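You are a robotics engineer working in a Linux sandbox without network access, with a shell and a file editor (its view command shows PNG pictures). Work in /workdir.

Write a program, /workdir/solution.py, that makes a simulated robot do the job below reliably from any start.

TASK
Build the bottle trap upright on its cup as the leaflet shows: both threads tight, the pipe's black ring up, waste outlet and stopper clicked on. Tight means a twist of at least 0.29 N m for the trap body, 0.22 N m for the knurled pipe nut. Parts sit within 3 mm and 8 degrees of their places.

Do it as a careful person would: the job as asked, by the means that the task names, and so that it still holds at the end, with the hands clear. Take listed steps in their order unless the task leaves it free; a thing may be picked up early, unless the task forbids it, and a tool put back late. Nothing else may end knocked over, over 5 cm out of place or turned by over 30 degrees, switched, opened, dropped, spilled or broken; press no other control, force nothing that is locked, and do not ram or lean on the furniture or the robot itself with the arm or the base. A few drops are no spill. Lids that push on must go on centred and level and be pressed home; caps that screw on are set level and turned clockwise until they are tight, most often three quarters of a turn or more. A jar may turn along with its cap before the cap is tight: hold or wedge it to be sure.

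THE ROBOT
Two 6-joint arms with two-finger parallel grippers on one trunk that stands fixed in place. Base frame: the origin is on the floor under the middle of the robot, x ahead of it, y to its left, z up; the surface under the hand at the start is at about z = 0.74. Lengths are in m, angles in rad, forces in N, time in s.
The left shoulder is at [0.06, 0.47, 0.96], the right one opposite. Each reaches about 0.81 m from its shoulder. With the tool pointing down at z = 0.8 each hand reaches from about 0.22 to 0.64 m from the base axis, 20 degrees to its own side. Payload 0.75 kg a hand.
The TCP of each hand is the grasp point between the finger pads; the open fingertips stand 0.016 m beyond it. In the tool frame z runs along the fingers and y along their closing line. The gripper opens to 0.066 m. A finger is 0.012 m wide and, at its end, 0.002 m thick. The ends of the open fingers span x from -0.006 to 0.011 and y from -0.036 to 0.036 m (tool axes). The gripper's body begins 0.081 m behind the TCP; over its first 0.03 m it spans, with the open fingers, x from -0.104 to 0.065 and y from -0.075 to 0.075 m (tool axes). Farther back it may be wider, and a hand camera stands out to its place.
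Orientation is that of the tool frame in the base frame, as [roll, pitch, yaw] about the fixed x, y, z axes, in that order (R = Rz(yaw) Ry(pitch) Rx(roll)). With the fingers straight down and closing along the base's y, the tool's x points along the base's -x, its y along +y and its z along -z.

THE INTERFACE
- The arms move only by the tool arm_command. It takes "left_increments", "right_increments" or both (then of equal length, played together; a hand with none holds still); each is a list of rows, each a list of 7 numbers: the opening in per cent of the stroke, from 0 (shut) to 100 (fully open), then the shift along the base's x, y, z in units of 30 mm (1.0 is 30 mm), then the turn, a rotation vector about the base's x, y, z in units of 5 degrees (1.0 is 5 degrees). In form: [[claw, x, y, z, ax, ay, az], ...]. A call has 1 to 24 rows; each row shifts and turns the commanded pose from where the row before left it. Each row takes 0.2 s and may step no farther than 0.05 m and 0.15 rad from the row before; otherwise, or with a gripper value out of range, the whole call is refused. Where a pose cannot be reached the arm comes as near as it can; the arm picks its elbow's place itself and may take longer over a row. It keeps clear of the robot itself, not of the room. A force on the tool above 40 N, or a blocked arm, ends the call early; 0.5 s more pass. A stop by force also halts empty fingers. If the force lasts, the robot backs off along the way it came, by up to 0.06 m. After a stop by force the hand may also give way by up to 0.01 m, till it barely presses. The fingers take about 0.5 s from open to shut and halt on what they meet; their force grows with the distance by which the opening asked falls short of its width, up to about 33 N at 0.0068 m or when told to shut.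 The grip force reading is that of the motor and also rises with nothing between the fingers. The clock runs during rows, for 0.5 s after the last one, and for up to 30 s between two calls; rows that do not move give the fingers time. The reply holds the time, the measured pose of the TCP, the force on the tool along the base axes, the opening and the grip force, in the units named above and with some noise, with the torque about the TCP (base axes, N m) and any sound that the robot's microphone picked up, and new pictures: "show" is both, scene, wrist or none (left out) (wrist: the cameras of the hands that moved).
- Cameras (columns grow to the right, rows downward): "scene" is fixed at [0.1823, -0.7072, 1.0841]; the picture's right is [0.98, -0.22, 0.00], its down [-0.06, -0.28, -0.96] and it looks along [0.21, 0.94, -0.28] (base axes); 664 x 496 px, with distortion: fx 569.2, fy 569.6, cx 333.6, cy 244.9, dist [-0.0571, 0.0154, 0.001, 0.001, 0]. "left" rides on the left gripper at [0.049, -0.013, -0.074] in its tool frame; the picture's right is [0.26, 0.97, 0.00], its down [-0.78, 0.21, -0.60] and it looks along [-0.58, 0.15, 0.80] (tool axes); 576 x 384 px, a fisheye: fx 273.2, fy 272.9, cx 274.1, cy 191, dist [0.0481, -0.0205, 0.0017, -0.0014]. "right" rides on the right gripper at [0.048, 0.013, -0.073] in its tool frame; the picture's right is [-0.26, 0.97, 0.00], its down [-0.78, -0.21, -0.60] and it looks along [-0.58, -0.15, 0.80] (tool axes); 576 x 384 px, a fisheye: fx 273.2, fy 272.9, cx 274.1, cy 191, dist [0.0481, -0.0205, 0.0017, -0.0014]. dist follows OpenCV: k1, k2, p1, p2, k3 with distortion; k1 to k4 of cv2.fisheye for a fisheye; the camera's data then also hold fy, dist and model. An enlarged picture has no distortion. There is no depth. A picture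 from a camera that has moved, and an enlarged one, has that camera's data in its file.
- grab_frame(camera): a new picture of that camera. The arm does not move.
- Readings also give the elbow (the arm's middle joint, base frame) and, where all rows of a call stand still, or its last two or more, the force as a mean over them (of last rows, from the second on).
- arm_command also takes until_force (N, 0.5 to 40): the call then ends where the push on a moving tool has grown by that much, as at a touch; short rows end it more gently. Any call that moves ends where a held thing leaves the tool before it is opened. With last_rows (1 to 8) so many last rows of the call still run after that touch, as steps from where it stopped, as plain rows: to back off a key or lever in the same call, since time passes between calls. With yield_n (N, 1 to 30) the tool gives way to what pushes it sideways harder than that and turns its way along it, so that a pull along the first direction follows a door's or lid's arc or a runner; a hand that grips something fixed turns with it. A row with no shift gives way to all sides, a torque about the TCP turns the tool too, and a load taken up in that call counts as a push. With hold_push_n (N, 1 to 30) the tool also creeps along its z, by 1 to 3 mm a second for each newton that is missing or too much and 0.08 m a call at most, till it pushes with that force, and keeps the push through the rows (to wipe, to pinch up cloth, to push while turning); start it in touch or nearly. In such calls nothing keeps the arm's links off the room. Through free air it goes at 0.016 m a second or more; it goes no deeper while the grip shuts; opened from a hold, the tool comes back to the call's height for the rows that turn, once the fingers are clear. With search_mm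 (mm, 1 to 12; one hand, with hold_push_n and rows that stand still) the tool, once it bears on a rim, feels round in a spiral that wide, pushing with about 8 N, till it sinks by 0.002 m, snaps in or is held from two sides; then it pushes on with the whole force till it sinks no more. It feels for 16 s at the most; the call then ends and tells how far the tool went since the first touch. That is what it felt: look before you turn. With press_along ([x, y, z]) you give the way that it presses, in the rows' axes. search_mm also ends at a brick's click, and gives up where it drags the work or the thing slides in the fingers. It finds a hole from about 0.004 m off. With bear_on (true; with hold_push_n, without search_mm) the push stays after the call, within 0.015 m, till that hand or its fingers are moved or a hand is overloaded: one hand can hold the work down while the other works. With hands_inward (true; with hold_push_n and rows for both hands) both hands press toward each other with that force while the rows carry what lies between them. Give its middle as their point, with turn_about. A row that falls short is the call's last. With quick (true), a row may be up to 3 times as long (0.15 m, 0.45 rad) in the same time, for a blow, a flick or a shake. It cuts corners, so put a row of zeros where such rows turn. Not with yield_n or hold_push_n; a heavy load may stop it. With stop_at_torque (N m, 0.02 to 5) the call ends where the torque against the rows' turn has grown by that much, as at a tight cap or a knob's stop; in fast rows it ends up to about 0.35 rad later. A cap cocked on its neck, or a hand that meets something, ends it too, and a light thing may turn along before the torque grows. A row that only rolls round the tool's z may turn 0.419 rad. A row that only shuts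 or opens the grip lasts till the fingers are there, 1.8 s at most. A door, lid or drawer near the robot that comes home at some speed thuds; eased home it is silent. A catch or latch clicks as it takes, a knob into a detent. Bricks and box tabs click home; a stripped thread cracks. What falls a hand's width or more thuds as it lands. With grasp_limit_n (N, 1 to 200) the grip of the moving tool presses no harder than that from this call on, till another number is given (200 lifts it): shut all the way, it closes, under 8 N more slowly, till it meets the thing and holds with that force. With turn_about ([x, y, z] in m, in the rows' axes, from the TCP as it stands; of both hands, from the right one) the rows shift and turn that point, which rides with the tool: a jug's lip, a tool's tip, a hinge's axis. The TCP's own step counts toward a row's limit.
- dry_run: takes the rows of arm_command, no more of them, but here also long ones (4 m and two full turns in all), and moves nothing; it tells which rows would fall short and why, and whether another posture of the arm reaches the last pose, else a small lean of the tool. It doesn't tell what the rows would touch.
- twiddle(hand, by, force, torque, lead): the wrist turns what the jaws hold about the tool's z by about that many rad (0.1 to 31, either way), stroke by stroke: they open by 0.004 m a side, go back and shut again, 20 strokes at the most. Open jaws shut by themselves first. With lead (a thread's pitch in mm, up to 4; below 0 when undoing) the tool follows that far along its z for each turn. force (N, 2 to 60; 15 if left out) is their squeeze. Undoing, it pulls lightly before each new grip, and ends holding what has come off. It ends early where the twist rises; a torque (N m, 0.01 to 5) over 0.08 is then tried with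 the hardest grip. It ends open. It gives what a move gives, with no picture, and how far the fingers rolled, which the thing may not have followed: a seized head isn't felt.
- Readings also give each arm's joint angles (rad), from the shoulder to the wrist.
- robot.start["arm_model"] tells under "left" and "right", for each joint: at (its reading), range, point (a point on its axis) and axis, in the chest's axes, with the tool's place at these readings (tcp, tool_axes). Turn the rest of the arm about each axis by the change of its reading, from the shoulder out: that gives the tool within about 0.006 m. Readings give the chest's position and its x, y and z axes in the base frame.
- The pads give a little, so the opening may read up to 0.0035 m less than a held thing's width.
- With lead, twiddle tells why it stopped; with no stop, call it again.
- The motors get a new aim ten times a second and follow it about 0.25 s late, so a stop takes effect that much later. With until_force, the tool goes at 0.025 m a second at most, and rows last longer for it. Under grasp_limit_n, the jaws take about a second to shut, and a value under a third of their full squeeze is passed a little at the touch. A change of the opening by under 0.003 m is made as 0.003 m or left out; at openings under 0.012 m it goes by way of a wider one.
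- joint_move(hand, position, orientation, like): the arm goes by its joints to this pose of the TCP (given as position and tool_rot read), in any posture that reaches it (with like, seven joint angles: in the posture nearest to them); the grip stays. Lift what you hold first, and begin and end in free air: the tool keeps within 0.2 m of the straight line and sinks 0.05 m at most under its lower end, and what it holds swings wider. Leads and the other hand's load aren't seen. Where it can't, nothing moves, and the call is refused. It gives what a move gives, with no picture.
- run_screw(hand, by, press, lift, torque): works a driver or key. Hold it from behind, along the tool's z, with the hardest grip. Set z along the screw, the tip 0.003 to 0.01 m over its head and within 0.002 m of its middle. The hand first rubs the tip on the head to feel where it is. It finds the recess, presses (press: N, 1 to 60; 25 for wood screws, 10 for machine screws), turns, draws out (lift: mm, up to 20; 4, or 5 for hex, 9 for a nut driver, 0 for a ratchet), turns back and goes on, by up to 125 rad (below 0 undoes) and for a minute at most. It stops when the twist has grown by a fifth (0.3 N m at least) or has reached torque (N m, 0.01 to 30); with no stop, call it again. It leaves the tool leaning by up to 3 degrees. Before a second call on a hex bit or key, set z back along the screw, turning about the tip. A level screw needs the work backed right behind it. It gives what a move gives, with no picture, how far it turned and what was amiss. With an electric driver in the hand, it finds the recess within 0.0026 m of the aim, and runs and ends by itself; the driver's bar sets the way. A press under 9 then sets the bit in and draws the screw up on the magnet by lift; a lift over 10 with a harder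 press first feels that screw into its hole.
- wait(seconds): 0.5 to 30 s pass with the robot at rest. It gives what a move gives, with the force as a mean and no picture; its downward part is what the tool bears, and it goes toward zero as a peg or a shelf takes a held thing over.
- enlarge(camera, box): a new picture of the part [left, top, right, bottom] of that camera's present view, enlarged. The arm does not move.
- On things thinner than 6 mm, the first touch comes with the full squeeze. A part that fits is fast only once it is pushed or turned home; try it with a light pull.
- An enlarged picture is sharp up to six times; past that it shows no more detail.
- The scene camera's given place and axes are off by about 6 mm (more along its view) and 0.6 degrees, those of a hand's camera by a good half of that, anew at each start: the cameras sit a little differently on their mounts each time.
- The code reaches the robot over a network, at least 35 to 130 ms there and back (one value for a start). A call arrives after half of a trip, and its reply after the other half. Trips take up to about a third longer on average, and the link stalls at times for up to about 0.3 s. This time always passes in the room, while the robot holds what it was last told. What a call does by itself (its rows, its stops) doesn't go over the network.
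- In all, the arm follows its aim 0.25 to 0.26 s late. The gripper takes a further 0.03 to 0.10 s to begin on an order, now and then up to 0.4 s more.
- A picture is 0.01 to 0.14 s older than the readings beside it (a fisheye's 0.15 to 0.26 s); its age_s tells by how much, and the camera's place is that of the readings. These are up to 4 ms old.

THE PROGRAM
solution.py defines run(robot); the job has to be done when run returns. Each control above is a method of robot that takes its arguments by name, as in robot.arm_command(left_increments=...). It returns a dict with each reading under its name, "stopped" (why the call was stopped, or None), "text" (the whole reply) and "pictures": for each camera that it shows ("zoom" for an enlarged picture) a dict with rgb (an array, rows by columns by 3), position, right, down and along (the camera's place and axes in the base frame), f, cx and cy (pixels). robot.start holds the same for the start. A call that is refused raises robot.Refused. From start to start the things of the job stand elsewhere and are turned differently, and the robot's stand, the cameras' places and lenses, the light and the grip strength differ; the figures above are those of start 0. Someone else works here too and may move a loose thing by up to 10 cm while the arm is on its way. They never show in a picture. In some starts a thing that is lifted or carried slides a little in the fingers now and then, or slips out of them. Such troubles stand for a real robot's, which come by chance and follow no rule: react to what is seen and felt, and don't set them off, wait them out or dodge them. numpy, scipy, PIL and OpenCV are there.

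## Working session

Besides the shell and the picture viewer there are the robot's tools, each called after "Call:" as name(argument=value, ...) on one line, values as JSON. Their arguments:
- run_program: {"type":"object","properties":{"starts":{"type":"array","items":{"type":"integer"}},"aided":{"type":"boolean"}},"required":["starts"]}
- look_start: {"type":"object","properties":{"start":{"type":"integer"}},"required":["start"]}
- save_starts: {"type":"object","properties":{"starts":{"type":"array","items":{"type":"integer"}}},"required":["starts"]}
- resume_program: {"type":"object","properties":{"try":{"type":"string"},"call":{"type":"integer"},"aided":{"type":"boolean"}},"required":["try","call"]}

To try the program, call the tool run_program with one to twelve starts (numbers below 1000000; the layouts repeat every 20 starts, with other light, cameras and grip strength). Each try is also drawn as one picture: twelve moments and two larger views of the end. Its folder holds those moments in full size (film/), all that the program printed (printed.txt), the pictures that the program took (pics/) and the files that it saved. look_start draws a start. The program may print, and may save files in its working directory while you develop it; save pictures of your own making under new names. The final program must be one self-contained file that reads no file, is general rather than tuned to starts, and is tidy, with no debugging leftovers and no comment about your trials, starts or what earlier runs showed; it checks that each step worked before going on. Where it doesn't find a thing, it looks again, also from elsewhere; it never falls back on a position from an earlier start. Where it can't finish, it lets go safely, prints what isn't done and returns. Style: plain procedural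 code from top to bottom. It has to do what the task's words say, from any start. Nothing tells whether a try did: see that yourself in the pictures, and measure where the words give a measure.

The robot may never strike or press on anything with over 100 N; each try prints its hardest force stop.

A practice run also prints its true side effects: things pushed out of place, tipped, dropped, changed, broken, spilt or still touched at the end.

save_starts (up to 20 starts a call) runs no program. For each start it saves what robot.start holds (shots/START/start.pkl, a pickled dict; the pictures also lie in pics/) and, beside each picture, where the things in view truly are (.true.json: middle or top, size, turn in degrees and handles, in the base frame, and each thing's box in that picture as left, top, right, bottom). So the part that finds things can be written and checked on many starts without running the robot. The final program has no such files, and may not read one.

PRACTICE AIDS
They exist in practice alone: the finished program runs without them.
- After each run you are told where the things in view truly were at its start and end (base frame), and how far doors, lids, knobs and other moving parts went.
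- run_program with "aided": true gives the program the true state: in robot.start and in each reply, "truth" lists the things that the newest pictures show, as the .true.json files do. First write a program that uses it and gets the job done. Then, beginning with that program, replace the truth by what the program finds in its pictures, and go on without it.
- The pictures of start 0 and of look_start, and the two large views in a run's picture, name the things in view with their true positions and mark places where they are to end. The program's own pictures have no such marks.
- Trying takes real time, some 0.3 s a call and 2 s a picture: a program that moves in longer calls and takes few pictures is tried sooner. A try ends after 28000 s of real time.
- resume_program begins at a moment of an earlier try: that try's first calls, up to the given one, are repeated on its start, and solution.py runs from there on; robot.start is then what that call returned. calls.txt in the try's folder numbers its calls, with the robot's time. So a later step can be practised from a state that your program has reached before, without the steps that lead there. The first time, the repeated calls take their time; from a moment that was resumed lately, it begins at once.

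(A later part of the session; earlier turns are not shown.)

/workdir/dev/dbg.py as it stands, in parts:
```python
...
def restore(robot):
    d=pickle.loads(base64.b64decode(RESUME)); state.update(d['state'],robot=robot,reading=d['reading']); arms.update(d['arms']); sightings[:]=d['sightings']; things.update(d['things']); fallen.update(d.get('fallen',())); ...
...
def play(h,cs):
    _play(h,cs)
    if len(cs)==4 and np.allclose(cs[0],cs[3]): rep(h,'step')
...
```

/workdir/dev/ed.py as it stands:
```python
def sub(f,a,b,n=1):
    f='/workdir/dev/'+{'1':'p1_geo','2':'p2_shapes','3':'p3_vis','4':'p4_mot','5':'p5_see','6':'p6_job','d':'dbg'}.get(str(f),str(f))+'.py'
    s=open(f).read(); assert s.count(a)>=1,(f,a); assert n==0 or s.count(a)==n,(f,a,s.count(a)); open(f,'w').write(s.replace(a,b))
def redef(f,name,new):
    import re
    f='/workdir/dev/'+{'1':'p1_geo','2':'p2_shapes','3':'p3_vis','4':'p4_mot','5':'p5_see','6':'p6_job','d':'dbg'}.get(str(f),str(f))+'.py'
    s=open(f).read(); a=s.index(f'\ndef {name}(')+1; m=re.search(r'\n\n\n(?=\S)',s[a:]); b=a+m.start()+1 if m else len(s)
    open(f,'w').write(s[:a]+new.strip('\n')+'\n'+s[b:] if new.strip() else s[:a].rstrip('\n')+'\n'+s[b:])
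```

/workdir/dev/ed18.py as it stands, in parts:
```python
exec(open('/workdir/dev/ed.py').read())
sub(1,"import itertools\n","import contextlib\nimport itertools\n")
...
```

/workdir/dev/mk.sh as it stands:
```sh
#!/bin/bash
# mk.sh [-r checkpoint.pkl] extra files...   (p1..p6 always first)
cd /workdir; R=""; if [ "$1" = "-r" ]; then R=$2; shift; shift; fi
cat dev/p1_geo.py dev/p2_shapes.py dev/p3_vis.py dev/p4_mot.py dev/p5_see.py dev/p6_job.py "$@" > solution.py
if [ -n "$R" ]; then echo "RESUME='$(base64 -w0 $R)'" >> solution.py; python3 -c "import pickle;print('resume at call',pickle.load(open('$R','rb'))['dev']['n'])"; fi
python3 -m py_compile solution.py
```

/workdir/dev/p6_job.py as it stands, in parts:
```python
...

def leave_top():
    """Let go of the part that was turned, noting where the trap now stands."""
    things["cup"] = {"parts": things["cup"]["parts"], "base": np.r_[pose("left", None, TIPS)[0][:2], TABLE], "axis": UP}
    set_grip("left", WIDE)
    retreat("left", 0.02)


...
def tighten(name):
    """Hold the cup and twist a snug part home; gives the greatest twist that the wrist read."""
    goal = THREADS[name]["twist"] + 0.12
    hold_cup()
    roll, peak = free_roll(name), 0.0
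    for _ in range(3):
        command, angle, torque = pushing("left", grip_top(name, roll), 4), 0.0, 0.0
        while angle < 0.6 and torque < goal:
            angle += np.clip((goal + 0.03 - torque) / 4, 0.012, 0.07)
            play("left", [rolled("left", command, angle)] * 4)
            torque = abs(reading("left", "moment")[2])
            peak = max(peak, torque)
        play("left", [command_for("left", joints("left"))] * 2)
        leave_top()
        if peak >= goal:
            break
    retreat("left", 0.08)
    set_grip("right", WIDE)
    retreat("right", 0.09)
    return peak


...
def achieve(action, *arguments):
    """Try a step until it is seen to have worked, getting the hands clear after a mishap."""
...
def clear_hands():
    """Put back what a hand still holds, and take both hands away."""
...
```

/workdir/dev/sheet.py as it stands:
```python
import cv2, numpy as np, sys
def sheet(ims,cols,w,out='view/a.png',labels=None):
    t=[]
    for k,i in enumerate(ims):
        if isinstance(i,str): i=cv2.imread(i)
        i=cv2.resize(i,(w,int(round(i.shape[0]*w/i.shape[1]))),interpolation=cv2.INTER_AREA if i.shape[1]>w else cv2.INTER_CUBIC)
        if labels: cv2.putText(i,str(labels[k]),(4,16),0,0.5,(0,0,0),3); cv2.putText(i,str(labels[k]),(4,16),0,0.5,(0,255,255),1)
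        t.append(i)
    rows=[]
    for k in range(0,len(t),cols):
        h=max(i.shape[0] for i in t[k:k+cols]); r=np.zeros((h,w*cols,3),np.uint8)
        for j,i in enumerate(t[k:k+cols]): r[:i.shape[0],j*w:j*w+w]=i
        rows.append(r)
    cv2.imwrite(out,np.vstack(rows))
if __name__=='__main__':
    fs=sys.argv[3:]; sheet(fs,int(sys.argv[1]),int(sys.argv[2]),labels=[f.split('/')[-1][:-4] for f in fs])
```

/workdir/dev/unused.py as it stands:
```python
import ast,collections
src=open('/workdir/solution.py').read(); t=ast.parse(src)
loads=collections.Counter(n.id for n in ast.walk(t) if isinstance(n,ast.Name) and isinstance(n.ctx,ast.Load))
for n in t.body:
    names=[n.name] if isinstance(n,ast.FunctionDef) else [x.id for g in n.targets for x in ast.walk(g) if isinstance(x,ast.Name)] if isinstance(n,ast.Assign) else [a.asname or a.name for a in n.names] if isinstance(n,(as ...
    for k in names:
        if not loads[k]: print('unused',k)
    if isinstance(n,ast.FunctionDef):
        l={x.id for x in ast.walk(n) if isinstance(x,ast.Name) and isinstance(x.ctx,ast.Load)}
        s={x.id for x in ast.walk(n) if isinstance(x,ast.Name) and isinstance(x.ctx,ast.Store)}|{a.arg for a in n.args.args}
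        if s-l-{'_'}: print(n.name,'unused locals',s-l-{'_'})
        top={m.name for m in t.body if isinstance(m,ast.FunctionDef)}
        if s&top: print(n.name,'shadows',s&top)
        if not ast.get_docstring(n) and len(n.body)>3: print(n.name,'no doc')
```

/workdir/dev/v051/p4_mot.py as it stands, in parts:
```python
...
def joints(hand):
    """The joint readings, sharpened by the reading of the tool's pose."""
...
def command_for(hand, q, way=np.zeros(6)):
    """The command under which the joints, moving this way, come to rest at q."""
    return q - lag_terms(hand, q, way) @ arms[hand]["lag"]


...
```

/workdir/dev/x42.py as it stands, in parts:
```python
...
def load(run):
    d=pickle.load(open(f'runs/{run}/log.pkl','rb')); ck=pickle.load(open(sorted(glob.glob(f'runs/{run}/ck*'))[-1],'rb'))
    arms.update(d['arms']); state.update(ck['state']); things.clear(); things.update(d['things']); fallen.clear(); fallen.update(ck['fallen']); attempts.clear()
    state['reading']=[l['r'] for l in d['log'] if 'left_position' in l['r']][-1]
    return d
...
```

Call:
resume_program(try="051_start98", call=611)

```text
start 98: the program ran to its end; ended at 1279 s after 0 calls; force stops 1, the hardest at 40 N; side effects: none; picture: runs/052_start98/film.png
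truly, at the start (base frame, m): trap cup middle [0.423, 0.117, 0.77], turned -77.0 degrees; cup seal middle [0.296, 0.343, 0.755], turned -99.0 degrees; inlet pipe middle [0.447, -0.067, 0.795], turned -99.0 degrees; pipe washer middle [0.358, 0.414, 0.756], turned -99.0 degrees; hair sieve middle [0.363, -0.054, 0.762], turned -99.0 degrees; trap body middle [0.462, 0.367, 0.783], turned -99.0 degrees; knurled pipe nut middle [0.279, -0.041, 0.755], turned -99.0 degrees; waste outlet middle [0.39, -0.144, 0.765], turned -99.0 degrees; mushroom stopper middle [0.296, -0.129, 0.755], turned -99.0 degrees; brown waste tray middle [0.352, -0.093, 0.745], turned -99.0 degrees; brown trap tray middle [0.386, 0.368, 0.746], turned -99.0 degrees; bottle trap leaflet middle [0.688, 0.165, 0.873], turned -82.0 degrees
truly, at the end (base frame, m): trap cup middle [0.43, 0.082, 0.77], turned 134.0 degrees; cup seal middle [0.43, 0.082, 0.788], turned 90.0 degrees; inlet pipe middle [0.43, 0.083, 0.859], turned -77.0 degrees; pipe washer middle [0.43, 0.083, 0.869], turned 39.0 degrees; hair sieve middle [0.431, 0.082, 0.929], turned -93.0 degrees; trap body middle [0.434, 0.096, 0.828], turned 75.0 degrees; knurled pipe nut middle [0.43, 0.082, 0.866], turned -111.0 degrees; waste outlet middle [0.43, 0.083, 0.915], turned -90.0 degrees; mushroom stopper middle [0.431, 0.082, 0.948], turned -102.0 degrees; brown trap tray middle [0.386, 0.368, 0.746], turned -99.0 degrees; brown waste tray middle [0.352, -0.093, 0.745], turned -99.0 degrees; bottle trap leaflet middle [0.688, 0.165, 0.873], turned -82.0 degrees
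['stops so far: 1, the hardest at 40 N'] None
```

```bash
cd /workdir && cat > solution.py <<'E'
def run(robot):
    print([line for line in robot.start["text"].split("\n") if not line.startswith(("right", "chest"))], robot.start["stopped"])
E
```

```text
(no output)
```

Call:
resume_program(try="051_start98", call=160)

```text
start 98: the program ran to its end; ended at 310 s after 0 calls; force stops 1, the hardest at 40 N; side effects: bt body is still touched; picture: runs/053_start98/film.png
truly, at the start (base frame, m): trap cup middle [0.423, 0.117, 0.77], turned -77.0 degrees; cup seal middle [0.296, 0.343, 0.755], turned -99.0 degrees; inlet pipe middle [0.447, -0.067, 0.795], turned -99.0 degrees; pipe washer middle [0.358, 0.414, 0.756], turned -99.0 degrees; hair sieve middle [0.363, -0.054, 0.762], turned -99.0 degrees; trap body middle [0.462, 0.367, 0.783], turned -99.0 degrees; knurled pipe nut middle [0.279, -0.041, 0.755], turned -99.0 degrees; waste outlet middle [0.39, -0.144, 0.765], turned -99.0 degrees; mushroom stopper middle [0.296, -0.129, 0.755], turned -99.0 degrees; brown waste tray middle [0.352, -0.093, 0.745], turned -99.0 degrees; brown trap tray middle [0.386, 0.368, 0.746], turned -99.0 degrees; bottle trap leaflet middle [0.688, 0.165, 0.873], turned -82.0 degrees
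truly, at the end (base frame, m): trap cup middle [0.378, 0.083, 0.77], turned -88.0 degrees; cup seal middle [0.378, 0.083, 0.788], turned -132.0 degrees; inlet pipe middle [0.447, -0.067, 0.795], turned -99.0 degrees; pipe washer middle [0.358, 0.414, 0.756], turned -99.0 degrees; hair sieve middle [0.363, -0.054, 0.762], turned -99.0 degrees; trap body middle [0.387, 0.072, 0.829], turned -53.0 degrees; knurled pipe nut middle [0.279, -0.041, 0.755], turned -99.0 degrees; waste outlet middle [0.39, -0.144, 0.765], turned -99.0 degrees; mushroom stopper middle [0.296, -0.129, 0.755], turned -99.0 degrees; brown waste tray middle [0.352, -0.093, 0.745], turned -99.0 degrees; brown trap tray middle [0.386, 0.368, 0.746], turned -99.0 degrees; bottle trap leaflet middle [0.688, 0.165, 0.873], turned -82.0 degrees
['t: 310.0', 'left_position: [0.3755, 0.0848, 0.8607]', 'left_tool_rot: [-3.126, 0.014, -0.609]', 'left_force: [0.3, 1.1, -1.7]', 'left_moment: [-0.08, -0.07, -0.01]', 'left_finger_gap: 0.0615', 'left_grasp_force: 0.1', 'left_joint angles: [0.888, 0.616, 0.0, 1.33, -0.012, 1.211, -2.859]', 'left_elbow: [0.2001, 0.298, 1.1699]', "left joints allow a turn about the tool's z of: [0.175, -5.76]", 'stops so far: 1, the hardest at 40 N', 'stopped in row 2 (left hand): the force on the tool passed its limit at 40 N (the readings are from after the stop); the commanded pose is now the measured one'] stopped in row 2 (left hand): the force on the tool passed its limit at 40 N (the readings are from after the stop); the commanded pose is now the measured one
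```

Call:
resume_program(try="051_start98", call=159)

```text
start 98: the program ran to its end; ended at 309 s after 0 calls; force stops 0; side effects: bt body is still touched; picture: runs/054_start98/film.png
truly, at the start (base frame, m): trap cup middle [0.423, 0.117, 0.77], turned -77.0 degrees; cup seal middle [0.296, 0.343, 0.755], turned -99.0 degrees; inlet pipe middle [0.447, -0.067, 0.795], turned -99.0 degrees; pipe washer middle [0.358, 0.414, 0.756], turned -99.0 degrees; hair sieve middle [0.363, -0.054, 0.762], turned -99.0 degrees; trap body middle [0.462, 0.367, 0.783], turned -99.0 degrees; knurled pipe nut middle [0.279, -0.041, 0.755], turned -99.0 degrees; waste outlet middle [0.39, -0.144, 0.765], turned -99.0 degrees; mushroom stopper middle [0.296, -0.129, 0.755], turned -99.0 degrees; brown waste tray middle [0.352, -0.093, 0.745], turned -99.0 degrees; brown trap tray middle [0.386, 0.368, 0.746], turned -99.0 degrees; bottle trap leaflet middle [0.688, 0.165, 0.873], turned -82.0 degrees
truly, at the end (base frame, m): trap cup middle [0.378, 0.083, 0.77], turned -88.0 degrees; cup seal middle [0.378, 0.083, 0.788], turned -132.0 degrees; inlet pipe middle [0.447, -0.067, 0.795], turned -99.0 degrees; pipe washer middle [0.358, 0.414, 0.756], turned -99.0 degrees; hair sieve middle [0.363, -0.054, 0.762], turned -99.0 degrees; trap body middle [0.387, 0.071, 0.828], turned -53.0 degrees; knurled pipe nut middle [0.279, -0.041, 0.755], turned -99.0 degrees; waste outlet middle [0.39, -0.144, 0.765], turned -99.0 degrees; mushroom stopper middle [0.296, -0.129, 0.755], turned -99.0 degrees; brown waste tray middle [0.352, -0.093, 0.745], turned -99.0 degrees; brown trap tray middle [0.386, 0.368, 0.746], turned -99.0 degrees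; bottle trap leaflet middle [0.688, 0.165, 0.873], turned -82.0 degrees
['t: 309.1', 'left_position: [0.3776, 0.0822, 0.8696]', 'left_tool_rot: [-3.133, -0.007, -0.607]', 'left_force: [3.1, -2.2, 18.8]', 'left_mean force: [2.45, -2.9, 18.28]', 'left_moment: [0.03, 0.17, 0.06]', 'left_finger_gap: 0.0397', 'left_grasp_force: 32.6', 'left_joint angles: [0.888, 0.602, 0.0, 1.325, -0.012, 1.21, -2.857]', 'left_elbow: [0.198, 0.3001, 1.1739]', "left joints allow a turn about the tool's z of: [0.175, -5.934]"] None
```

```bash
cd /workdir && cp dev/v051/solution.py solution.py && md5sum solution.py runs/051_start98/solution.py
```

```text
ff05fe99563485a84ef78d3928277c0f  solution.py
ff05fe99563485a84ef78d3928277c0f  runs/051_start98/solution.py
```

```bash
cd /workdir && cat > dev/x47.py <<'E'
import pickle,glob,sys,numpy as np
D=[]
for f in sorted(glob.glob(f'runs/{sys.argv[1]}/log.pkl')):
    L=[l for l in pickle.load(open(f,'rb'))['log'] if 'left_position' in l['r']]
    for i,(a,b) in enumerate(zip(L,L[1:])):
        if a['r']['left_grasp_force']>15 and b['r']['left_grasp_force']<5 and 'left_increments' in b['kw'] and any(abs(r[6])>1 for l in L[i-2:i+1] for r in l['kw'].get('left_increments',[[0]*7])[-8:]) and a['r']['left_finger_gap']>0.036 and abs(a['r']['left_finger_gap']-0.044)>0.002:
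            D.append((a['r']['left_finger_gap']*1e3,a['r']['left_force'][2],(b['r']['left_position'][2]-a['r']['left_position'][2])*1e3,b['r']['left_force'][2]))
D=np.array(D); np.set_printoptions(precision=1,suppress=True)
for nm,m in (('body',D[:,0]<44),('nut',D[:,0]>44)):
    print(nm,m.sum(),'push',np.percentile(D[m,1],[5,50,95]),'dz',np.percentile(D[m,2],[0,5,50,95]),'F after',np.percentile(D[m,3],[50,95,100]))
E
python3 dev/x47.py '04[46]_*'
```

```text
body 125 push [10.  16.7 19.1] dz [-9.6 -8.5 -4.6  0.1] F after [-1.6  0.7  1.9]
nut 121 push [10.4 14.9 17.6] dz [-9.8 -8.2 -5.5 -0.3] F after [-1.8 -0.5  0.2]
```

```bash
cd /workdir && python3 - <<'E'
exec(open('/workdir/dev/ed.py').read())
sub(6,'''    """Let go of the part that was turned, noting where the trap now stands."""
''','''    """Take the push off the part that was turned and let it go, noting where the trap now stands."""
    play("left", [command_for("left", joints("left"))] * 2)
''')
sub(6,'''        play("left", [command_for("left", joints("left"))] * 2)
        leave_top()''','''        leave_top()''')
E
cat > dev/e31.py <<'E'

def main(robot):
    restore(robot)
    for step in [(screw,'body'),(add,'pipe'),(add,'washer'),(add,'nut'),(screw,'nut')]: achieve(*step)
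    clear_hands()
E
dev/mk.sh -r $(ls runs/046_start85/ck_*screw_body.pkl | head -1) dev/dbg.py dev/e31.py
```

```text
resume at call 113
```

Call:
resume_program(try="046_start85", call=113, aided=true)

```text
start 85: the program ran to its end; ended at 768 s after 288 calls; force stops 0; side effects: none; picture: runs/055_start85/film.png
truly, at the start (base frame, m): trap cup middle [0.413, 0.019, 0.77], turned -123.0 degrees; cup seal middle [0.282, 0.209, 0.755], turned -88.0 degrees; inlet pipe middle [0.456, -0.145, 0.795], turned -87.0 degrees; pipe washer middle [0.329, 0.291, 0.756], turned -88.0 degrees; hair sieve middle [0.371, -0.148, 0.762], turned -87.0 degrees; trap body middle [0.44, 0.265, 0.783], turned -88.0 degrees; knurled pipe nut middle [0.287, -0.152, 0.755], turned -87.0 degrees; waste outlet middle [0.415, -0.232, 0.765], turned -87.0 degrees; mushroom stopper middle [0.32, -0.236, 0.755], turned -87.0 degrees; brown waste tray middle [0.368, -0.189, 0.745], turned -87.0 degrees; brown trap tray middle [0.365, 0.252, 0.746], turned -88.0 degrees; bottle trap leaflet middle [0.648, -0.014, 0.873], turned -92.0 degrees
truly, at the end (base frame, m): trap cup middle [0.313, 0.089, 0.77], turned 71.0 degrees; cup seal middle [0.313, 0.089, 0.788], turned 102.0 degrees; inlet pipe middle [0.313, 0.089, 0.859], turned -61.0 degrees; pipe washer middle [0.312, 0.089, 0.869], turned -111.0 degrees; hair sieve middle [0.371, -0.149, 0.762], turned -87.0 degrees; trap body middle [0.315, 0.103, 0.828], turned 82.0 degrees; knurled pipe nut middle [0.313, 0.089, 0.866], turned -82.0 degrees; waste outlet middle [0.415, -0.232, 0.765], turned -87.0 degrees; mushroom stopper middle [0.32, -0.236, 0.755], turned -87.0 degrees; brown trap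 tray middle [0.365, 0.252, 0.746], turned -88.0 degrees; brown waste tray middle [0.368, -0.189, 0.745], turned -87.0 degrees
The body is tightened with 0.46 N m.
The nut is tightened with 0.34 N m.
real 870
```

```bash
cd /workdir && R=$(ls -d runs/*_start85 | tail -1); echo $R; cp dev/v051/solution.py solution.py; python3 - $R <<'E'
import pickle,sys
L=[l for l in pickle.load(open(sys.argv[1]+'/log.pkl','rb'))['log'] if 'left_position' in l['r']]
for p,a,b in zip(L,L[1:],L[2:]):
    if a['r']['left_grasp_force']>15 and b['r']['left_grasp_force']<5 and a['r']['left_finger_gap']>0.036:
        print(b['n'],a['r']['left_finger_gap'],'F',p['r']['left_force'][2],a['r']['left_force'][2],b['r']['left_force'][2],'dz relief %.1f open %.1f'%((a['r']['left_position'][2]-p['r']['left_position'][2])*1e3,(b['r']['left_position'][2]-a['r']['left_position'][2])*1e3))
E
grep "EXC\|STOP\|< thread_left\|< tighten" $R/trace.txt | sed 's/  */ /g' | tr '\n' ';'; echo; grep "EXC\|STOP\|< thread_left\|< tighten" runs/046_start85/trace.txt | sed 's/  */ /g' | tr '\n' ';'
```

```text
runs/055_start85
127 0.0398 F 18.0 2.7 -0.4 dz relief 0.0 open -0.5
141 0.0398 F 18.6 0.9 0.6 dz relief 0.0 open 0.0
155 0.0395 F 17.2 -0.7 0.0 dz relief 0.0 open 0.1
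170 0.0389 F 14.0 -0.3 -0.9 dz relief 0.0 open 0.3
187 0.0389 F 11.0 -0.1 -2.0 dz relief 0.1 open 0.1
206 0.0389 F 9.7 -0.2 -1.1 dz relief 0.0 open 0.2
315 0.049 F 12.5 1.0 -1.1 dz relief 0.0 open 0.2
330 0.0487 F 14.1 0.4 -0.2 dz relief 0.0 open 0.1
344 0.0487 F 13.7 1.1 -0.1 dz relief 0.0 open -0.2
359 0.0482 F 10.7 4.7 -1.6 dz relief 0.0 open -0.4
373 0.0484 F 14.1 0.3 0.1 dz relief 0.0 open 0.0
392 0.0487 F 8.8 2.3 0.7 dz relief 0.0 open -0.2
 115 < thread_left 0.0056; 129 < thread_left 0.0035; 143 < thread_left 0.0017; 157 < thread_left -0.0002; 172 < thread_left -0.0004; 210 < tighten 0.4600; 303 < thread_left 0.0065; 317 < thread_left 0.0047; 332 < thread_left 0.0029; 346 < thread_left 0.0011; 361 < thread_left 0.0007; 396 < tighten 0.3400;
 115 < thread_left 0.0056; 128 < thread_left 0.0038; 142 < thread_left 0.0016; 156 < thread_left -0.0002; 173 < thread_left -0.0005; 208 < tighten 0.4500; 300 < thread_left 0.0066; 312 < thread_left 0.0047; 327 < thread_left 0.0029; 343 < thread_left 0.0010; 358 < thread_left 0.0006; 395 < tighten 0.3500;
```

```bash
cd /workdir && dev/mk.sh && python3 dev/unused.py; grep -c "truth\|pickle\|open(\|DEV\|RESUME" solution.py; awk 'length>140' solution.py; diff solution.py dev/v051/solution.py; mkdir -p dev/v056 && cp dev/p*.py solution.py dev/v056/; md5sum solution.py
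```

```text
unused run
0
1813,1814c1813
<     """Take the push off the part that was turned and let it go, noting where the trap now stands."""
<     play("left", [command_for("left", joints("left"))] * 2)
---
>     """Let go of the part that was turned, noting where the trap now stands."""
1911a1911
>         play("left", [command_for("left", joints("left"))] * 2)
5cc2603d1610582864b0eb40857aa4b2  solution.py
```

Call:
run_program(starts=[109,110,111,112,113,114,115,116,117,118,119,120], aided=false)

```text
start 109: the program ran to its end; ended at 1071 s after 544 calls; force stops 0; side effects: none; picture: runs/056_start109/film.png
truly, at the start (base frame, m): trap cup middle [0.455, 0.123, 0.77], turned -110.0 degrees; cup seal middle [0.316, 0.313, 0.755], turned -90.0 degrees; inlet pipe middle [0.509, -0.081, 0.795], turned -100.0 degrees; pipe washer middle [0.367, 0.393, 0.756], turned -90.0 degrees; hair sieve middle [0.425, -0.067, 0.762], turned -100.0 degrees; trap body middle [0.477, 0.363, 0.783], turned -90.0 degrees; knurled pipe nut middle [0.341, -0.052, 0.755], turned -100.0 degrees; waste outlet middle [0.45, -0.157, 0.765], turned -100.0 degrees; mushroom stopper middle [0.356, -0.141, 0.755], turned -100.0 degrees; brown waste tray middle [0.413, -0.105, 0.745], turned -100.0 degrees; brown trap tray middle [0.402, 0.353, 0.746], turned -90.0 degrees; bottle trap leaflet middle [0.694, 0.152, 0.873], turned -93.0 degrees
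truly, at the end (base frame, m): trap cup middle [0.333, 0.082, 0.77], turned 89.0 degrees; cup seal middle [0.333, 0.082, 0.788], turned 97.0 degrees; inlet pipe middle [0.333, 0.083, 0.859], turned -69.0 degrees; pipe washer middle [0.333, 0.082, 0.869], turned -131.0 degrees; trap body middle [0.336, 0.097, 0.828], turned 79.0 degrees; knurled pipe nut middle [0.333, 0.082, 0.866], turned -95.0 degrees; waste outlet middle [0.333, 0.083, 0.915], turned -74.0 degrees; mushroom stopper middle [0.334, 0.084, 0.948], turned -83.0 degrees; brown trap tray middle [0.402, 0.353, 0.746], turned -90.0 degrees; brown waste tray middle [0.413, -0.105, 0.745], turned -100.0 degrees
The body is tightened with 0.41 N m.
The nut is tightened with 0.36 N m.
The bottle trap is built.

start 110: the program ran to its end; ended at 1065 s after 528 calls; force stops 0; side effects: none; picture: runs/056_start110/film.png
truly, at the start (base frame, m): trap cup middle [0.416, 0.237, 0.77], turned -103.0 degrees; cup seal middle [0.335, 0.432, 0.755], turned -96.0 degrees; inlet pipe middle [0.518, 0.03, 0.795], turned -92.0 degrees; pipe washer middle [0.393, 0.506, 0.756], turned -96.0 degrees; hair sieve middle [0.433, 0.034, 0.762], turned -92.0 degrees; trap body middle [0.499, 0.465, 0.783], turned -96.0 degrees; knurled pipe nut middle [0.348, 0.037, 0.755], turned -92.0 degrees; waste outlet middle [0.47, -0.053, 0.765], turned -92.0 degrees; mushroom stopper middle [0.375, -0.049, 0.755], turned -92.0 degrees; brown trap tray middle [0.424, 0.462, 0.746], turned -96.0 degrees; brown waste tray middle [0.427, -0.006, 0.745], turned -92.0 degrees; bottle trap leaflet middle [0.745, 0.24, 0.873], turned -100.0 degrees
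truly, at the end (base frame, m): trap cup middle [0.316, 0.138, 0.77], turned 100.0 degrees; cup seal middle [0.317, 0.138, 0.788], turned 85.0 degrees; inlet pipe middle [0.316, 0.138, 0.859], turned -68.0 degrees; pipe washer middle [0.316, 0.137, 0.869], turned -158.0 degrees; trap body middle [0.319, 0.152, 0.828], turned 81.0 degrees; knurled pipe nut middle [0.316, 0.138, 0.866], turned -93.0 degrees; waste outlet middle [0.316, 0.138, 0.915], turned -71.0 degrees; mushroom stopper middle [0.316, 0.138, 0.948], turned -79.0 degrees; brown trap tray middle [0.424, 0.462, 0.746], turned -96.0 degrees; brown waste tray middle [0.427, -0.006, 0.745], turned -92.0 degrees
The body is tightened with 0.45 N m.
The nut is tightened with 0.34 N m.
The bottle trap is built.

start 111: the program ran to its end; ended at 1163 s after 602 calls; force stops 0; side effects: none; picture: runs/056_start111/film.png
truly, at the start (base frame, m): trap cup middle [0.405, 0.213, 0.77], turned -73.0 degrees; cup seal middle [0.304, 0.437, 0.755], turned -97.0 degrees; inlet pipe middle [0.463, 0.02, 0.795], turned -111.0 degrees; pipe washer middle [0.362, 0.511, 0.756], turned -97.0 degrees; hair sieve middle [0.383, 0.049, 0.762], turned -111.0 degrees; trap body middle [0.468, 0.469, 0.783], turned -97.0 degrees; knurled pipe nut middle [0.304, 0.079, 0.755], turned -111.0 degrees; waste outlet middle [0.391, -0.044, 0.765], turned -111.0 degrees; mushroom stopper middle [0.302, -0.011, 0.755], turned -111.0 degrees; brown waste tray middle [0.364, 0.014, 0.745], turned -111.0 degrees; brown trap tray middle [0.393, 0.467, 0.746], turned -97.0 degrees; bottle trap leaflet middle [0.685, 0.179, 0.873], turned -82.0 degrees
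truly, at the end (base frame, m): trap cup middle [0.339, 0.169, 0.77], turned 146.0 degrees; cup seal middle [0.339, 0.169, 0.788], turned 96.0 degrees; inlet pipe middle [0.34, 0.17, 0.859], turned -97.0 degrees; pipe washer middle [0.34, 0.17, 0.869], turned -172.0 degrees; hair sieve middle [0.34, 0.169, 0.929], turned -102.0 degrees; trap body middle [0.34, 0.184, 0.828], turned 84.0 degrees; knurled pipe nut middle [0.339, 0.169, 0.866], turned -118.0 degrees; waste outlet middle [0.34, 0.17, 0.915], turned -97.0 degrees; mushroom stopper middle [0.34, 0.169, 0.948], turned -107.0 degrees; brown trap tray middle [0.393, 0.467, 0.746], turned -97.0 degrees; brown waste tray middle [0.365, 0.014, 0.745], turned -111.0 degrees; bottle trap leaflet middle [0.685, 0.179, 0.873], turned -82.0 degrees
The body is tightened with 0.42 N m.
The nut is tightened with 0.35 N m.
The bottle trap is built.

start 112: the program ran to its end; ended at 1050 s after 511 calls; force stops 0; side effects: none; picture: runs/056_start112/film.png
truly, at the start (base frame, m): trap cup middle [0.43, 0.139, 0.77], turned -83.0 degrees; cup seal middle [0.315, 0.337, 0.755], turned -99.0 degrees; inlet pipe middle [0.5, -0.074, 0.795], turned -99.0 degrees; pipe washer middle [0.377, 0.408, 0.756], turned -99.0 degrees; hair sieve middle [0.416, -0.062, 0.762], turned -99.0 degrees; trap body middle [0.481, 0.362, 0.783], turned -99.0 degrees; knurled pipe nut middle [0.332, -0.049, 0.755], turned -99.0 degrees; waste outlet middle [0.443, -0.152, 0.765], turned -99.0 degrees; mushroom stopper middle [0.349, -0.137, 0.755], turned -99.0 degrees; brown trap tray middle [0.405, 0.364, 0.746], turned -99.0 degrees; bottle trap leaflet middle [0.684, 0.175, 0.873], turned -89.0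 degrees; brown waste tray middle [0.405, -0.1, 0.745], turned -99.0 degrees
truly, at the end (base frame, m): trap cup middle [0.323, 0.089, 0.77], turned 126.0 degrees; cup seal middle [0.323, 0.089, 0.788], turned 94.0 degrees; inlet pipe middle [0.323, 0.089, 0.859], turned -81.0 degrees; pipe washer middle [0.324, 0.089, 0.869], turned -147.0 degrees; trap body middle [0.325, 0.103, 0.828], turned 81.0 degrees; knurled pipe nut middle [0.323, 0.089, 0.866], turned -98.0 degrees; waste outlet middle [0.323, 0.089, 0.915], turned -73.0 degrees; mushroom stopper middle [0.322, 0.088, 0.948], turned -81.0 degrees; brown trap tray middle [0.405, 0.364, 0.746], turned -99.0 degrees; brown waste tray middle [0.405, -0.1, 0.745], turned -99.0 degrees
The body is tightened with 0.42 N m.
The nut is tightened with 0.37 N m.
The bottle trap is built.

start 113: the program ran to its end; ended at 1064 s after 532 calls; force stops 0; side effects: none; picture: runs/056_start113/film.png
truly, at the start (base frame, m): trap cup middle [0.506, 0.132, 0.77], turned -73.0 degrees; cup seal middle [0.411, 0.3, 0.755], turned -85.0 degrees; inlet pipe middle [0.538, -0.046, 0.795], turned -80.0 degrees; pipe washer middle [0.455, 0.384, 0.756], turned -85.0 degrees; hair sieve middle [0.454, -0.06, 0.762], turned -80.0 degrees; trap body middle [0.567, 0.363, 0.783], turned -85.0 degrees; knurled pipe nut middle [0.37, -0.075, 0.755], turned -80.0 degrees; waste outlet middle [0.508, -0.137, 0.765], turned -80.0 degrees; mushroom stopper middle [0.415, -0.154, 0.755], turned -80.0 degrees; brown waste tray middle [0.456, -0.101, 0.745], turned -80.0 degrees; brown trap tray middle [0.493, 0.347, 0.746], turned -85.0 degrees
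truly, at the end (base frame, m): trap cup middle [0.321, 0.086, 0.77], turned 116.0 degrees; cup seal middle [0.321, 0.086, 0.788], turned 102.0 degrees; inlet pipe middle [0.322, 0.086, 0.859], turned -56.0 degrees; pipe washer middle [0.321, 0.086, 0.869], turned -127.0 degrees; hair sieve middle [0.321, 0.086, 0.929], turned -62.0 degrees; trap body middle [0.324, 0.1, 0.828], turned 80.0 degrees; knurled pipe nut middle [0.321, 0.086, 0.866], turned -70.0 degrees; waste outlet middle [0.322, 0.086, 0.915], turned -52.0 degrees; mushroom stopper middle [0.321, 0.086, 0.948], turned -57.0 degrees; brown trap tray middle [0.493, 0.347, 0.746], turned -85.0 degrees; brown waste tray middle [0.456, -0.101, 0.745], turned -80.0 degrees
The body is tightened with 0.44 N m.
The nut is tightened with 0.40 N m.
The bottle trap is built.

start 114: the program ran to its end; ended at 1056 s after 532 calls; force stops 0; side effects: none; picture: runs/056_start114/film.png
truly, at the start (base frame, m): trap cup middle [0.417, 0.163, 0.77], turned -66.0 degrees; cup seal middle [0.294, 0.388, 0.755], turned -100.0 degrees; inlet pipe middle [0.448, -0.011, 0.795], turned -90.0 degrees; pipe washer middle [0.357, 0.458, 0.756], turned -100.0 degrees; hair sieve middle [0.363, -0.011, 0.762], turned -90.0 degrees; trap body middle [0.46, 0.41, 0.783], turned -100.0 degrees; knurled pipe nut middle [0.278, -0.012, 0.755], turned -90.0 degrees; waste outlet middle [0.403, -0.096, 0.765], turned -90.0 degrees; mushroom stopper middle [0.308, -0.097, 0.755], turned -90.0 degrees; brown waste tray middle [0.358, -0.051, 0.745], turned -90.0 degrees; brown trap tray middle [0.384, 0.413, 0.746], turned -100.0 degrees; bottle trap leaflet middle [0.674, 0.2, 0.873], turned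 -88.0 degrees
truly, at the end (base frame, m): trap cup middle [0.321, 0.1, 0.77], turned 146.0 degrees; cup seal middle [0.322, 0.1, 0.788], turned 89.0 degrees; inlet pipe middle [0.321, 0.1, 0.859], turned -68.0 degrees; pipe washer middle [0.322, 0.101, 0.869], turned -123.0 degrees; hair sieve middle [0.321, 0.1, 0.929], turned -81.0 degrees; trap body middle [0.324, 0.115, 0.828], turned 81.0 degrees; knurled pipe nut middle [0.321, 0.1, 0.866], turned -87.0 degrees; waste outlet middle [0.321, 0.1, 0.915], turned -70.0 degrees; mushroom stopper middle [0.321, 0.1, 0.948], turned -75.0 degrees; brown trap tray middle [0.384, 0.413, 0.746], turned -100.0 degrees; brown waste tray middle [0.358, -0.051, 0.745], turned -90.0 degrees; bottle trap leaflet middle [0.674, 0.2, 0.873], turned -88.0 degrees
The body is tightened with 0.44 N m.
The nut is tightened with 0.36 N m.
The bottle trap is built.

start 115: the program ran to its end; ended at 1101 s after 553 calls; force stops 0; side effects: none; picture: runs/056_start115/film.png
truly, at the start (base frame, m): trap cup middle [0.377, 0.116, 0.77], turned -60.0 degrees; cup seal middle [0.298, 0.311, 0.755], turned -92.0 degrees; inlet pipe middle [0.466, -0.065, 0.795], turned -97.0 degrees; pipe washer middle [0.351, 0.389, 0.756], turned -92.0 degrees; hair sieve middle [0.382, -0.054, 0.762], turned -97.0 degrees; trap body middle [0.46, 0.355, 0.783], turned -92.0 degrees; knurled pipe nut middle [0.297, -0.044, 0.755], turned -97.0 degrees; waste outlet middle [0.41, -0.144, 0.765], turned -97.0 degrees; mushroom stopper middle [0.316, -0.132, 0.755], turned -97.0 degrees; brown waste tray middle [0.372, -0.093, 0.745], turned -97.0 degrees; brown trap tray middle [0.385, 0.347, 0.746], turned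 -92.0 degrees
truly, at the end (base frame, m): trap cup middle [0.322, 0.077, 0.77], turned 154.0 degrees; cup seal middle [0.322, 0.077, 0.788], turned 114.0 degrees; inlet pipe middle [0.322, 0.077, 0.859], turned -70.0 degrees; pipe washer middle [0.323, 0.077, 0.869], turned -132.0 degrees; hair sieve middle [0.323, 0.077, 0.929], turned -83.0 degrees; trap body middle [0.324, 0.092, 0.828], turned 82.0 degrees; knurled pipe nut middle [0.322, 0.077, 0.866], turned -92.0 degrees; waste outlet middle [0.322, 0.077, 0.915], turned -76.0 degrees; mushroom stopper middle [0.323, 0.077, 0.948], turned -91.0 degrees; brown trap tray middle [0.385, 0.347, 0.746], turned -92.0 degrees; brown waste tray middle [0.372, -0.093, 0.745], turned -97.0 degrees
The body is tightened with 0.44 N m.
The nut is tightened with 0.37 N m.
The bottle trap is built.

start 116: the program ran to its end; ended at 1052 s after 524 calls; force stops 0; side effects: none; picture: runs/056_start116/film.png
truly, at the start (base frame, m): trap cup middle [0.416, 0.066, 0.77], turned -73.0 degrees; cup seal middle [0.275, 0.262, 0.755], turned -89.0 degrees; inlet pipe middle [0.45, -0.092, 0.795], turned -81.0 degrees; pipe washer middle [0.324, 0.343, 0.756], turned -89.0 degrees; hair sieve middle [0.366, -0.105, 0.762], turned -81.0 degrees; trap body middle [0.434, 0.314, 0.783], turned -89.0 degrees; knurled pipe nut middle [0.282, -0.118, 0.755], turned -81.0 degrees; waste outlet middle [0.418, -0.183, 0.765], turned -81.0 degrees; mushroom stopper middle [0.325, -0.198, 0.755], turned -81.0 degrees; brown waste tray middle [0.367, -0.145, 0.745], turned -81.0 degrees; brown trap tray middle [0.359, 0.303, 0.746], turned -89.0 degrees; bottle trap leaflet middle [0.676, 0.086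, 0.873], turned -103.0 degrees
truly, at the end (base frame, m): trap cup middle [0.312, 0.076, 0.77], turned 128.0 degrees; cup seal middle [0.312, 0.076, 0.788], turned 103.0 degrees; inlet pipe middle [0.311, 0.076, 0.859], turned -61.0 degrees; pipe washer middle [0.312, 0.076, 0.869], turned -119.0 degrees; hair sieve middle [0.312, 0.076, 0.929], turned -63.0 degrees; trap body middle [0.313, 0.091, 0.828], turned 83.0 degrees; knurled pipe nut middle [0.312, 0.076, 0.866], turned -76.0 degrees; waste outlet middle [0.311, 0.076, 0.915], turned -55.0 degrees; mushroom stopper middle [0.312, 0.076, 0.948], turned -56.0 degrees; brown trap tray middle [0.359, 0.303, 0.746], turned -89.0 degrees; brown waste tray middle [0.367, -0.145, 0.745], turned -81.0 degrees
The body is tightened with 0.45 N m.
The nut is tightened with 0.37 N m.
The bottle trap is built.

start 117: the program ran to its end; ended at 1151 s after 572 calls; force stops 0; side effects: none; picture: runs/056_start117/film.png
truly, at the start (base frame, m): trap cup middle [0.443, 0.186, 0.77], turned -80.0 degrees; cup seal middle [0.314, 0.359, 0.755], turned -86.0 degrees; inlet pipe middle [0.499, 0.008, 0.795], turned -88.0 degrees; pipe washer middle [0.359, 0.442, 0.756], turned -86.0 degrees; hair sieve middle [0.414, 0.005, 0.762], turned -88.0 degrees; trap body middle [0.47, 0.42, 0.783], turned -86.0 degrees; knurled pipe nut middle [0.329, 0.002, 0.755], turned -88.0 degrees; waste outlet middle [0.457, -0.079, 0.765], turned -88.0 degrees; mushroom stopper middle [0.362, -0.082, 0.755], turned -88.0 degrees; brown waste tray middle [0.411, -0.035, 0.745], turned -88.0 degrees; brown trap tray middle [0.396, 0.404, 0.746], turned -86.0 degrees; bottle trap leaflet middle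 [0.735, 0.122, 0.873], turned -103.0 degrees
truly, at the end (base frame, m): trap cup middle [0.316, 0.095, 0.77], turned 122.0 degrees; cup seal middle [0.315, 0.096, 0.788], turned 102.0 degrees; inlet pipe middle [0.316, 0.095, 0.859], turned -74.0 degrees; pipe washer middle [0.316, 0.095, 0.869], turned -137.0 degrees; hair sieve middle [0.317, 0.095, 0.929], turned -79.0 degrees; trap body middle [0.318, 0.11, 0.828], turned 81.0 degrees; knurled pipe nut middle [0.316, 0.095, 0.866], turned -91.0 degrees; waste outlet middle [0.316, 0.095, 0.915], turned -67.0 degrees; mushroom stopper middle [0.317, 0.095, 0.948], turned -75.0 degrees; brown trap tray middle [0.396, 0.404, 0.746], turned -86.0 degrees; brown waste tray middle [0.411, -0.035, 0.745], turned -88.0 degrees
The body is tightened with 0.56 N m.
The nut is tightened with 0.35 N m.
The bottle trap is built.

start 118: the program ran to its end; ended at 1163 s after 551 calls; force stops 0; side effects: none; picture: runs/056_start118/film.png
truly, at the start (base frame, m): trap cup middle [0.423, 0.117, 0.77], turned -77.0 degrees; cup seal middle [0.296, 0.343, 0.755], turned -99.0 degrees; inlet pipe middle [0.447, -0.067, 0.795], turned -99.0 degrees; pipe washer middle [0.358, 0.413, 0.756], turned -99.0 degrees; hair sieve middle [0.363, -0.054, 0.762], turned -99.0 degrees; trap body middle [0.462, 0.367, 0.783], turned -99.0 degrees; knurled pipe nut middle [0.279, -0.041, 0.755], turned -99.0 degrees; waste outlet middle [0.39, -0.144, 0.765], turned -99.0 degrees; mushroom stopper middle [0.296, -0.129, 0.755], turned -99.0 degrees; brown waste tray middle [0.352, -0.093, 0.745], turned -99.0 degrees; brown trap tray middle [0.386, 0.368, 0.746], turned -99.0 degrees; bottle trap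 leaflet middle [0.688, 0.164, 0.873], turned -82.0 degrees
truly, at the end (base frame, m): trap cup middle [0.32, 0.078, 0.77], turned 138.0 degrees; cup seal middle [0.32, 0.078, 0.788], turned 98.0 degrees; inlet pipe middle [0.32, 0.078, 0.859], turned -71.0 degrees; pipe washer middle [0.319, 0.078, 0.869], turned -143.0 degrees; hair sieve middle [0.32, 0.078, 0.929], turned -87.0 degrees; trap body middle [0.322, 0.092, 0.828], turned 84.0 degrees; knurled pipe nut middle [0.32, 0.078, 0.866], turned -98.0 degrees; waste outlet middle [0.32, 0.078, 0.915], turned -63.0 degrees; mushroom stopper middle [0.32, 0.078, 0.948], turned -89.0 degrees; brown trap tray middle [0.386, 0.368, 0.746], turned -99.0 degrees; brown waste tray middle [0.352, -0.093, 0.745], turned -99.0 degrees; bottle trap leaflet middle [0.688, 0.164, 0.873], turned -82.0 degrees
The body is tightened with 0.52 N m.
The nut is tightened with 0.36 N m.
The bottle trap is built.

start 119: the program ran to its end; ended at 1164 s after 573 calls; force stops 0; side effects: none; picture: runs/056_start119/film.png
truly, at the start (base frame, m): trap cup middle [0.421, 0.112, 0.77], turned -74.0 degrees; cup seal middle [0.333, 0.288, 0.755], turned -99.0 degrees; inlet pipe middle [0.487, -0.127, 0.795], turned -92.0 degrees; pipe washer middle [0.395, 0.358, 0.756], turned -99.0 degrees; hair sieve middle [0.402, -0.124, 0.762], turned -92.0 degrees; trap body middle [0.499, 0.311, 0.783], turned -99.0 degrees; knurled pipe nut middle [0.317, -0.12, 0.755], turned -92.0 degrees; waste outlet middle [0.439, -0.21, 0.765], turned -92.0 degrees; mushroom stopper middle [0.344, -0.206, 0.755], turned -92.0 degrees; brown waste tray middle [0.396, -0.163, 0.745], turned -92.0 degrees;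 brown trap tray middle [0.423, 0.313, 0.746], turned -99.0 degrees; bottle trap leaflet middle [0.736, 0.11, 0.873], turned -89.0 degrees
truly, at the end (base frame, m): trap cup middle [0.32, 0.083, 0.77], turned 134.0 degrees; cup seal middle [0.32, 0.083, 0.788], turned 94.0 degrees; inlet pipe middle [0.32, 0.083, 0.859], turned -70.0 degrees; pipe washer middle [0.321, 0.083, 0.869], turned -127.0 degrees; trap body middle [0.322, 0.098, 0.828], turned 83.0 degrees; knurled pipe nut middle [0.32, 0.083, 0.866], turned -82.0 degrees; waste outlet middle [0.32, 0.083, 0.915], turned -61.0 degrees; mushroom stopper middle [0.32, 0.084, 0.948], turned -69.0 degrees; brown trap tray middle [0.423, 0.313, 0.746], turned -99.0 degrees; brown waste tray middle [0.396, -0.163, 0.745], turned -92.0 degrees
The body is tightened with 0.45 N m.
The nut is tightened with 0.37 N m.
The bottle trap is built.

start 120: the program ran to its end; ended at 1123 s after 538 calls; force stops 0; side effects: none; picture: runs/056_start120/film.png
truly, at the start (base frame, m): trap cup middle [0.448, 0.11, 0.77], turned -66.0 degrees; cup seal middle [0.343, 0.283, 0.755], turned -102.0 degrees; inlet pipe middle [0.486, -0.089, 0.795], turned -77.0 degrees; pipe washer middle [0.409, 0.35, 0.756], turned -102.0 degrees; hair sieve middle [0.403, -0.108, 0.762], turned -77.0 degrees; trap body middle [0.51, 0.297, 0.783], turned -102.0 degrees; knurled pipe nut middle [0.32, -0.126, 0.755], turned -77.0 degrees; waste outlet middle [0.46, -0.182, 0.765], turned -77.0 degrees; mushroom stopper middle [0.368, -0.202, 0.755], turned -77.0 degrees; brown waste tray middle [0.407, -0.148, 0.745], turned -77.0 degrees; brown trap tray middle [0.434, 0.303, 0.746], turned -102.0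 degrees; bottle trap leaflet middle [0.741, 0.095, 0.873], turned -85.0 degrees
truly, at the end (base frame, m): trap cup middle [0.319, 0.076, 0.77], turned 153.0 degrees; cup seal middle [0.318, 0.075, 0.788], turned 99.0 degrees; inlet pipe middle [0.318, 0.075, 0.859], turned -48.0 degrees; pipe washer middle [0.318, 0.075, 0.869], turned -140.0 degrees; hair sieve middle [0.319, 0.075, 0.929], turned -59.0 degrees; trap body middle [0.319, 0.09, 0.828], turned 87.0 degrees; knurled pipe nut middle [0.319, 0.076, 0.866], turned -104.0 degrees; waste outlet middle [0.318, 0.075, 0.915], turned -48.0 degrees; mushroom stopper middle [0.319, 0.075, 0.948], turned -54.0 degrees; brown trap tray middle [0.434, 0.303, 0.746], turned -102.0 degrees; brown waste tray middle [0.407, -0.148, 0.745], turned -77.0 degrees
The body is tightened with 0.44 N m.
The nut is tightened with 0.39 N m.
The bottle trap is built.
```

```bash
cd /workdir && md5sum solution.py dev/v056/solution.py && wc -l solution.py && for s in $(seq 109 120); do echo "$s: $(grep grab_frame runs/056_start$s/calls.txt | awk '{printf "%s(%ds) ",$1,$2}')"; done
```

```text
5cc2603d1610582864b0eb40857aa4b2  solution.py
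5cc2603d1610582864b0eb40857aa4b2  dev/v056/solution.py
2071 solution.py
109: 6(6s) 13(23s) 19(34s) 26(48s) 33(58s) 35(61s) 
110: 6(4s) 13(20s) 20(34s) 25(49s) 32(63s) 38(71s) 40(74s) 49(101s) 
111: 6(5s) 13(20s) 21(38s) 31(57s) 38(66s) 40(69s) 
112: 6(6s) 15(28s) 21(40s) 28(55s) 35(64s) 37(67s) 
113: 6(6s) 15(27s) 21(37s) 30(56s) 37(66s) 39(69s) 
114: 6(5s) 13(22s) 19(33s) 27(48s) 34(57s) 36(60s) 
115: 6(6s) 12(20s) 18(31s) 25(45s) 32(54s) 34(56s) 
116: 6(6s) 12(21s) 18(32s) 25(47s) 30(54s) 32(56s) 478(964s) 
117: 6(5s) 13(20s) 19(32s) 27(48s) 34(56s) 36(59s) 234(464s) 
118: 6(6s) 15(28s) 21(39s) 28(53s) 35(62s) 37(65s) 418(863s) 439(911s) 
119: 6(7s) 14(26s) 20(37s) 29(55s) 35(64s) 37(66s) 
120: 6(6s) 12(20s) 18(31s) 27(47s) 34(56s) 36(59s) 281(544s) 303(593s) 
```

```bash
cd /workdir && ls runs | tail -30 && cat dev/x46.py && ls runs/056_start109 && cat runs/056_start109/printed.txt
```

```text
049_start12
050_start12
051_start100
051_start101
051_start102
051_start103
051_start104
051_start105
051_start106
051_start107
051_start108
051_start97
051_start98
051_start99
052_start98
053_start98
054_start98
055_start85
056_start109
056_start110
056_start111
056_start112
056_start113
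056_start114
056_start115
056_start116
056_start117
056_start118
056_start119
056_start120
import sys,glob,json,re; sys.path.insert(0,'dev')
from sheet import sheet
ims=[];labs=[]
for run,k in [a.split(':') for a in sys.argv[1:]]:
    fs=sorted(glob.glob(f'runs/{run}/pics/*.png')); wide=[i for i,f in enumerate(fs) if 'zoom' not in f and '000_' not in f]
    i=wide[int(k)]
    for f in fs[i-4:i+2]: ims.append(f); labs.append(run[9:]+' '+f.split('/')[-1][:-4])
sheet(ims,6,250,labels=labs)
calls.txt
film
film.png
pics
printed.txt
solution.py
The body is tightened with 0.41 N m.
The nut is tightened with 0.36 N m.
The bottle trap is built.
```

```bash
cd /workdir && python3 dev/x46.py 056_start110:6 056_start110:7 056_start116:6 056_start117:6 && cp view/a.png view/a1.png && python3 dev/x46.py 056_start118:6 056_start118:7 056_start120:6 056_start120:7 && cp view/a.png view/a2.png; for s in $(seq 109 120); do echo "== $s"; cat runs/056_start$s/printed.txt; done
```

```text
== 109
The body is tightened with 0.41 N m.
The nut is tightened with 0.36 N m.
The bottle trap is built.
== 110
The body is tightened with 0.45 N m.
The nut is tightened with 0.34 N m.
The bottle trap is built.
== 111
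The body is tightened with 0.42 N m.
The nut is tightened with 0.35 N m.
The bottle trap is built.
== 112
The body is tightened with 0.42 N m.
The nut is tightened with 0.37 N m.
The bottle trap is built.
== 113
The body is tightened with 0.44 N m.
The nut is tightened with 0.40 N m.
The bottle trap is built.
== 114
The body is tightened with 0.44 N m.
The nut is tightened with 0.36 N m.
The bottle trap is built.
== 115
The body is tightened with 0.44 N m.
The nut is tightened with 0.37 N m.
The bottle trap is built.
== 116
The body is tightened with 0.45 N m.
The nut is tightened with 0.37 N m.
The bottle trap is built.
== 117
The body is tightened with 0.56 N m.
The nut is tightened with 0.35 N m.
The bottle trap is built.
== 118
The body is tightened with 0.52 N m.
The nut is tightened with 0.36 N m.
The bottle trap is built.
== 119
The body is tightened with 0.45 N m.
The nut is tightened with 0.37 N m.
The bottle trap is built.
== 120
The body is tightened with 0.44 N m.
The nut is tightened with 0.39 N m.
The bottle trap is built.
```

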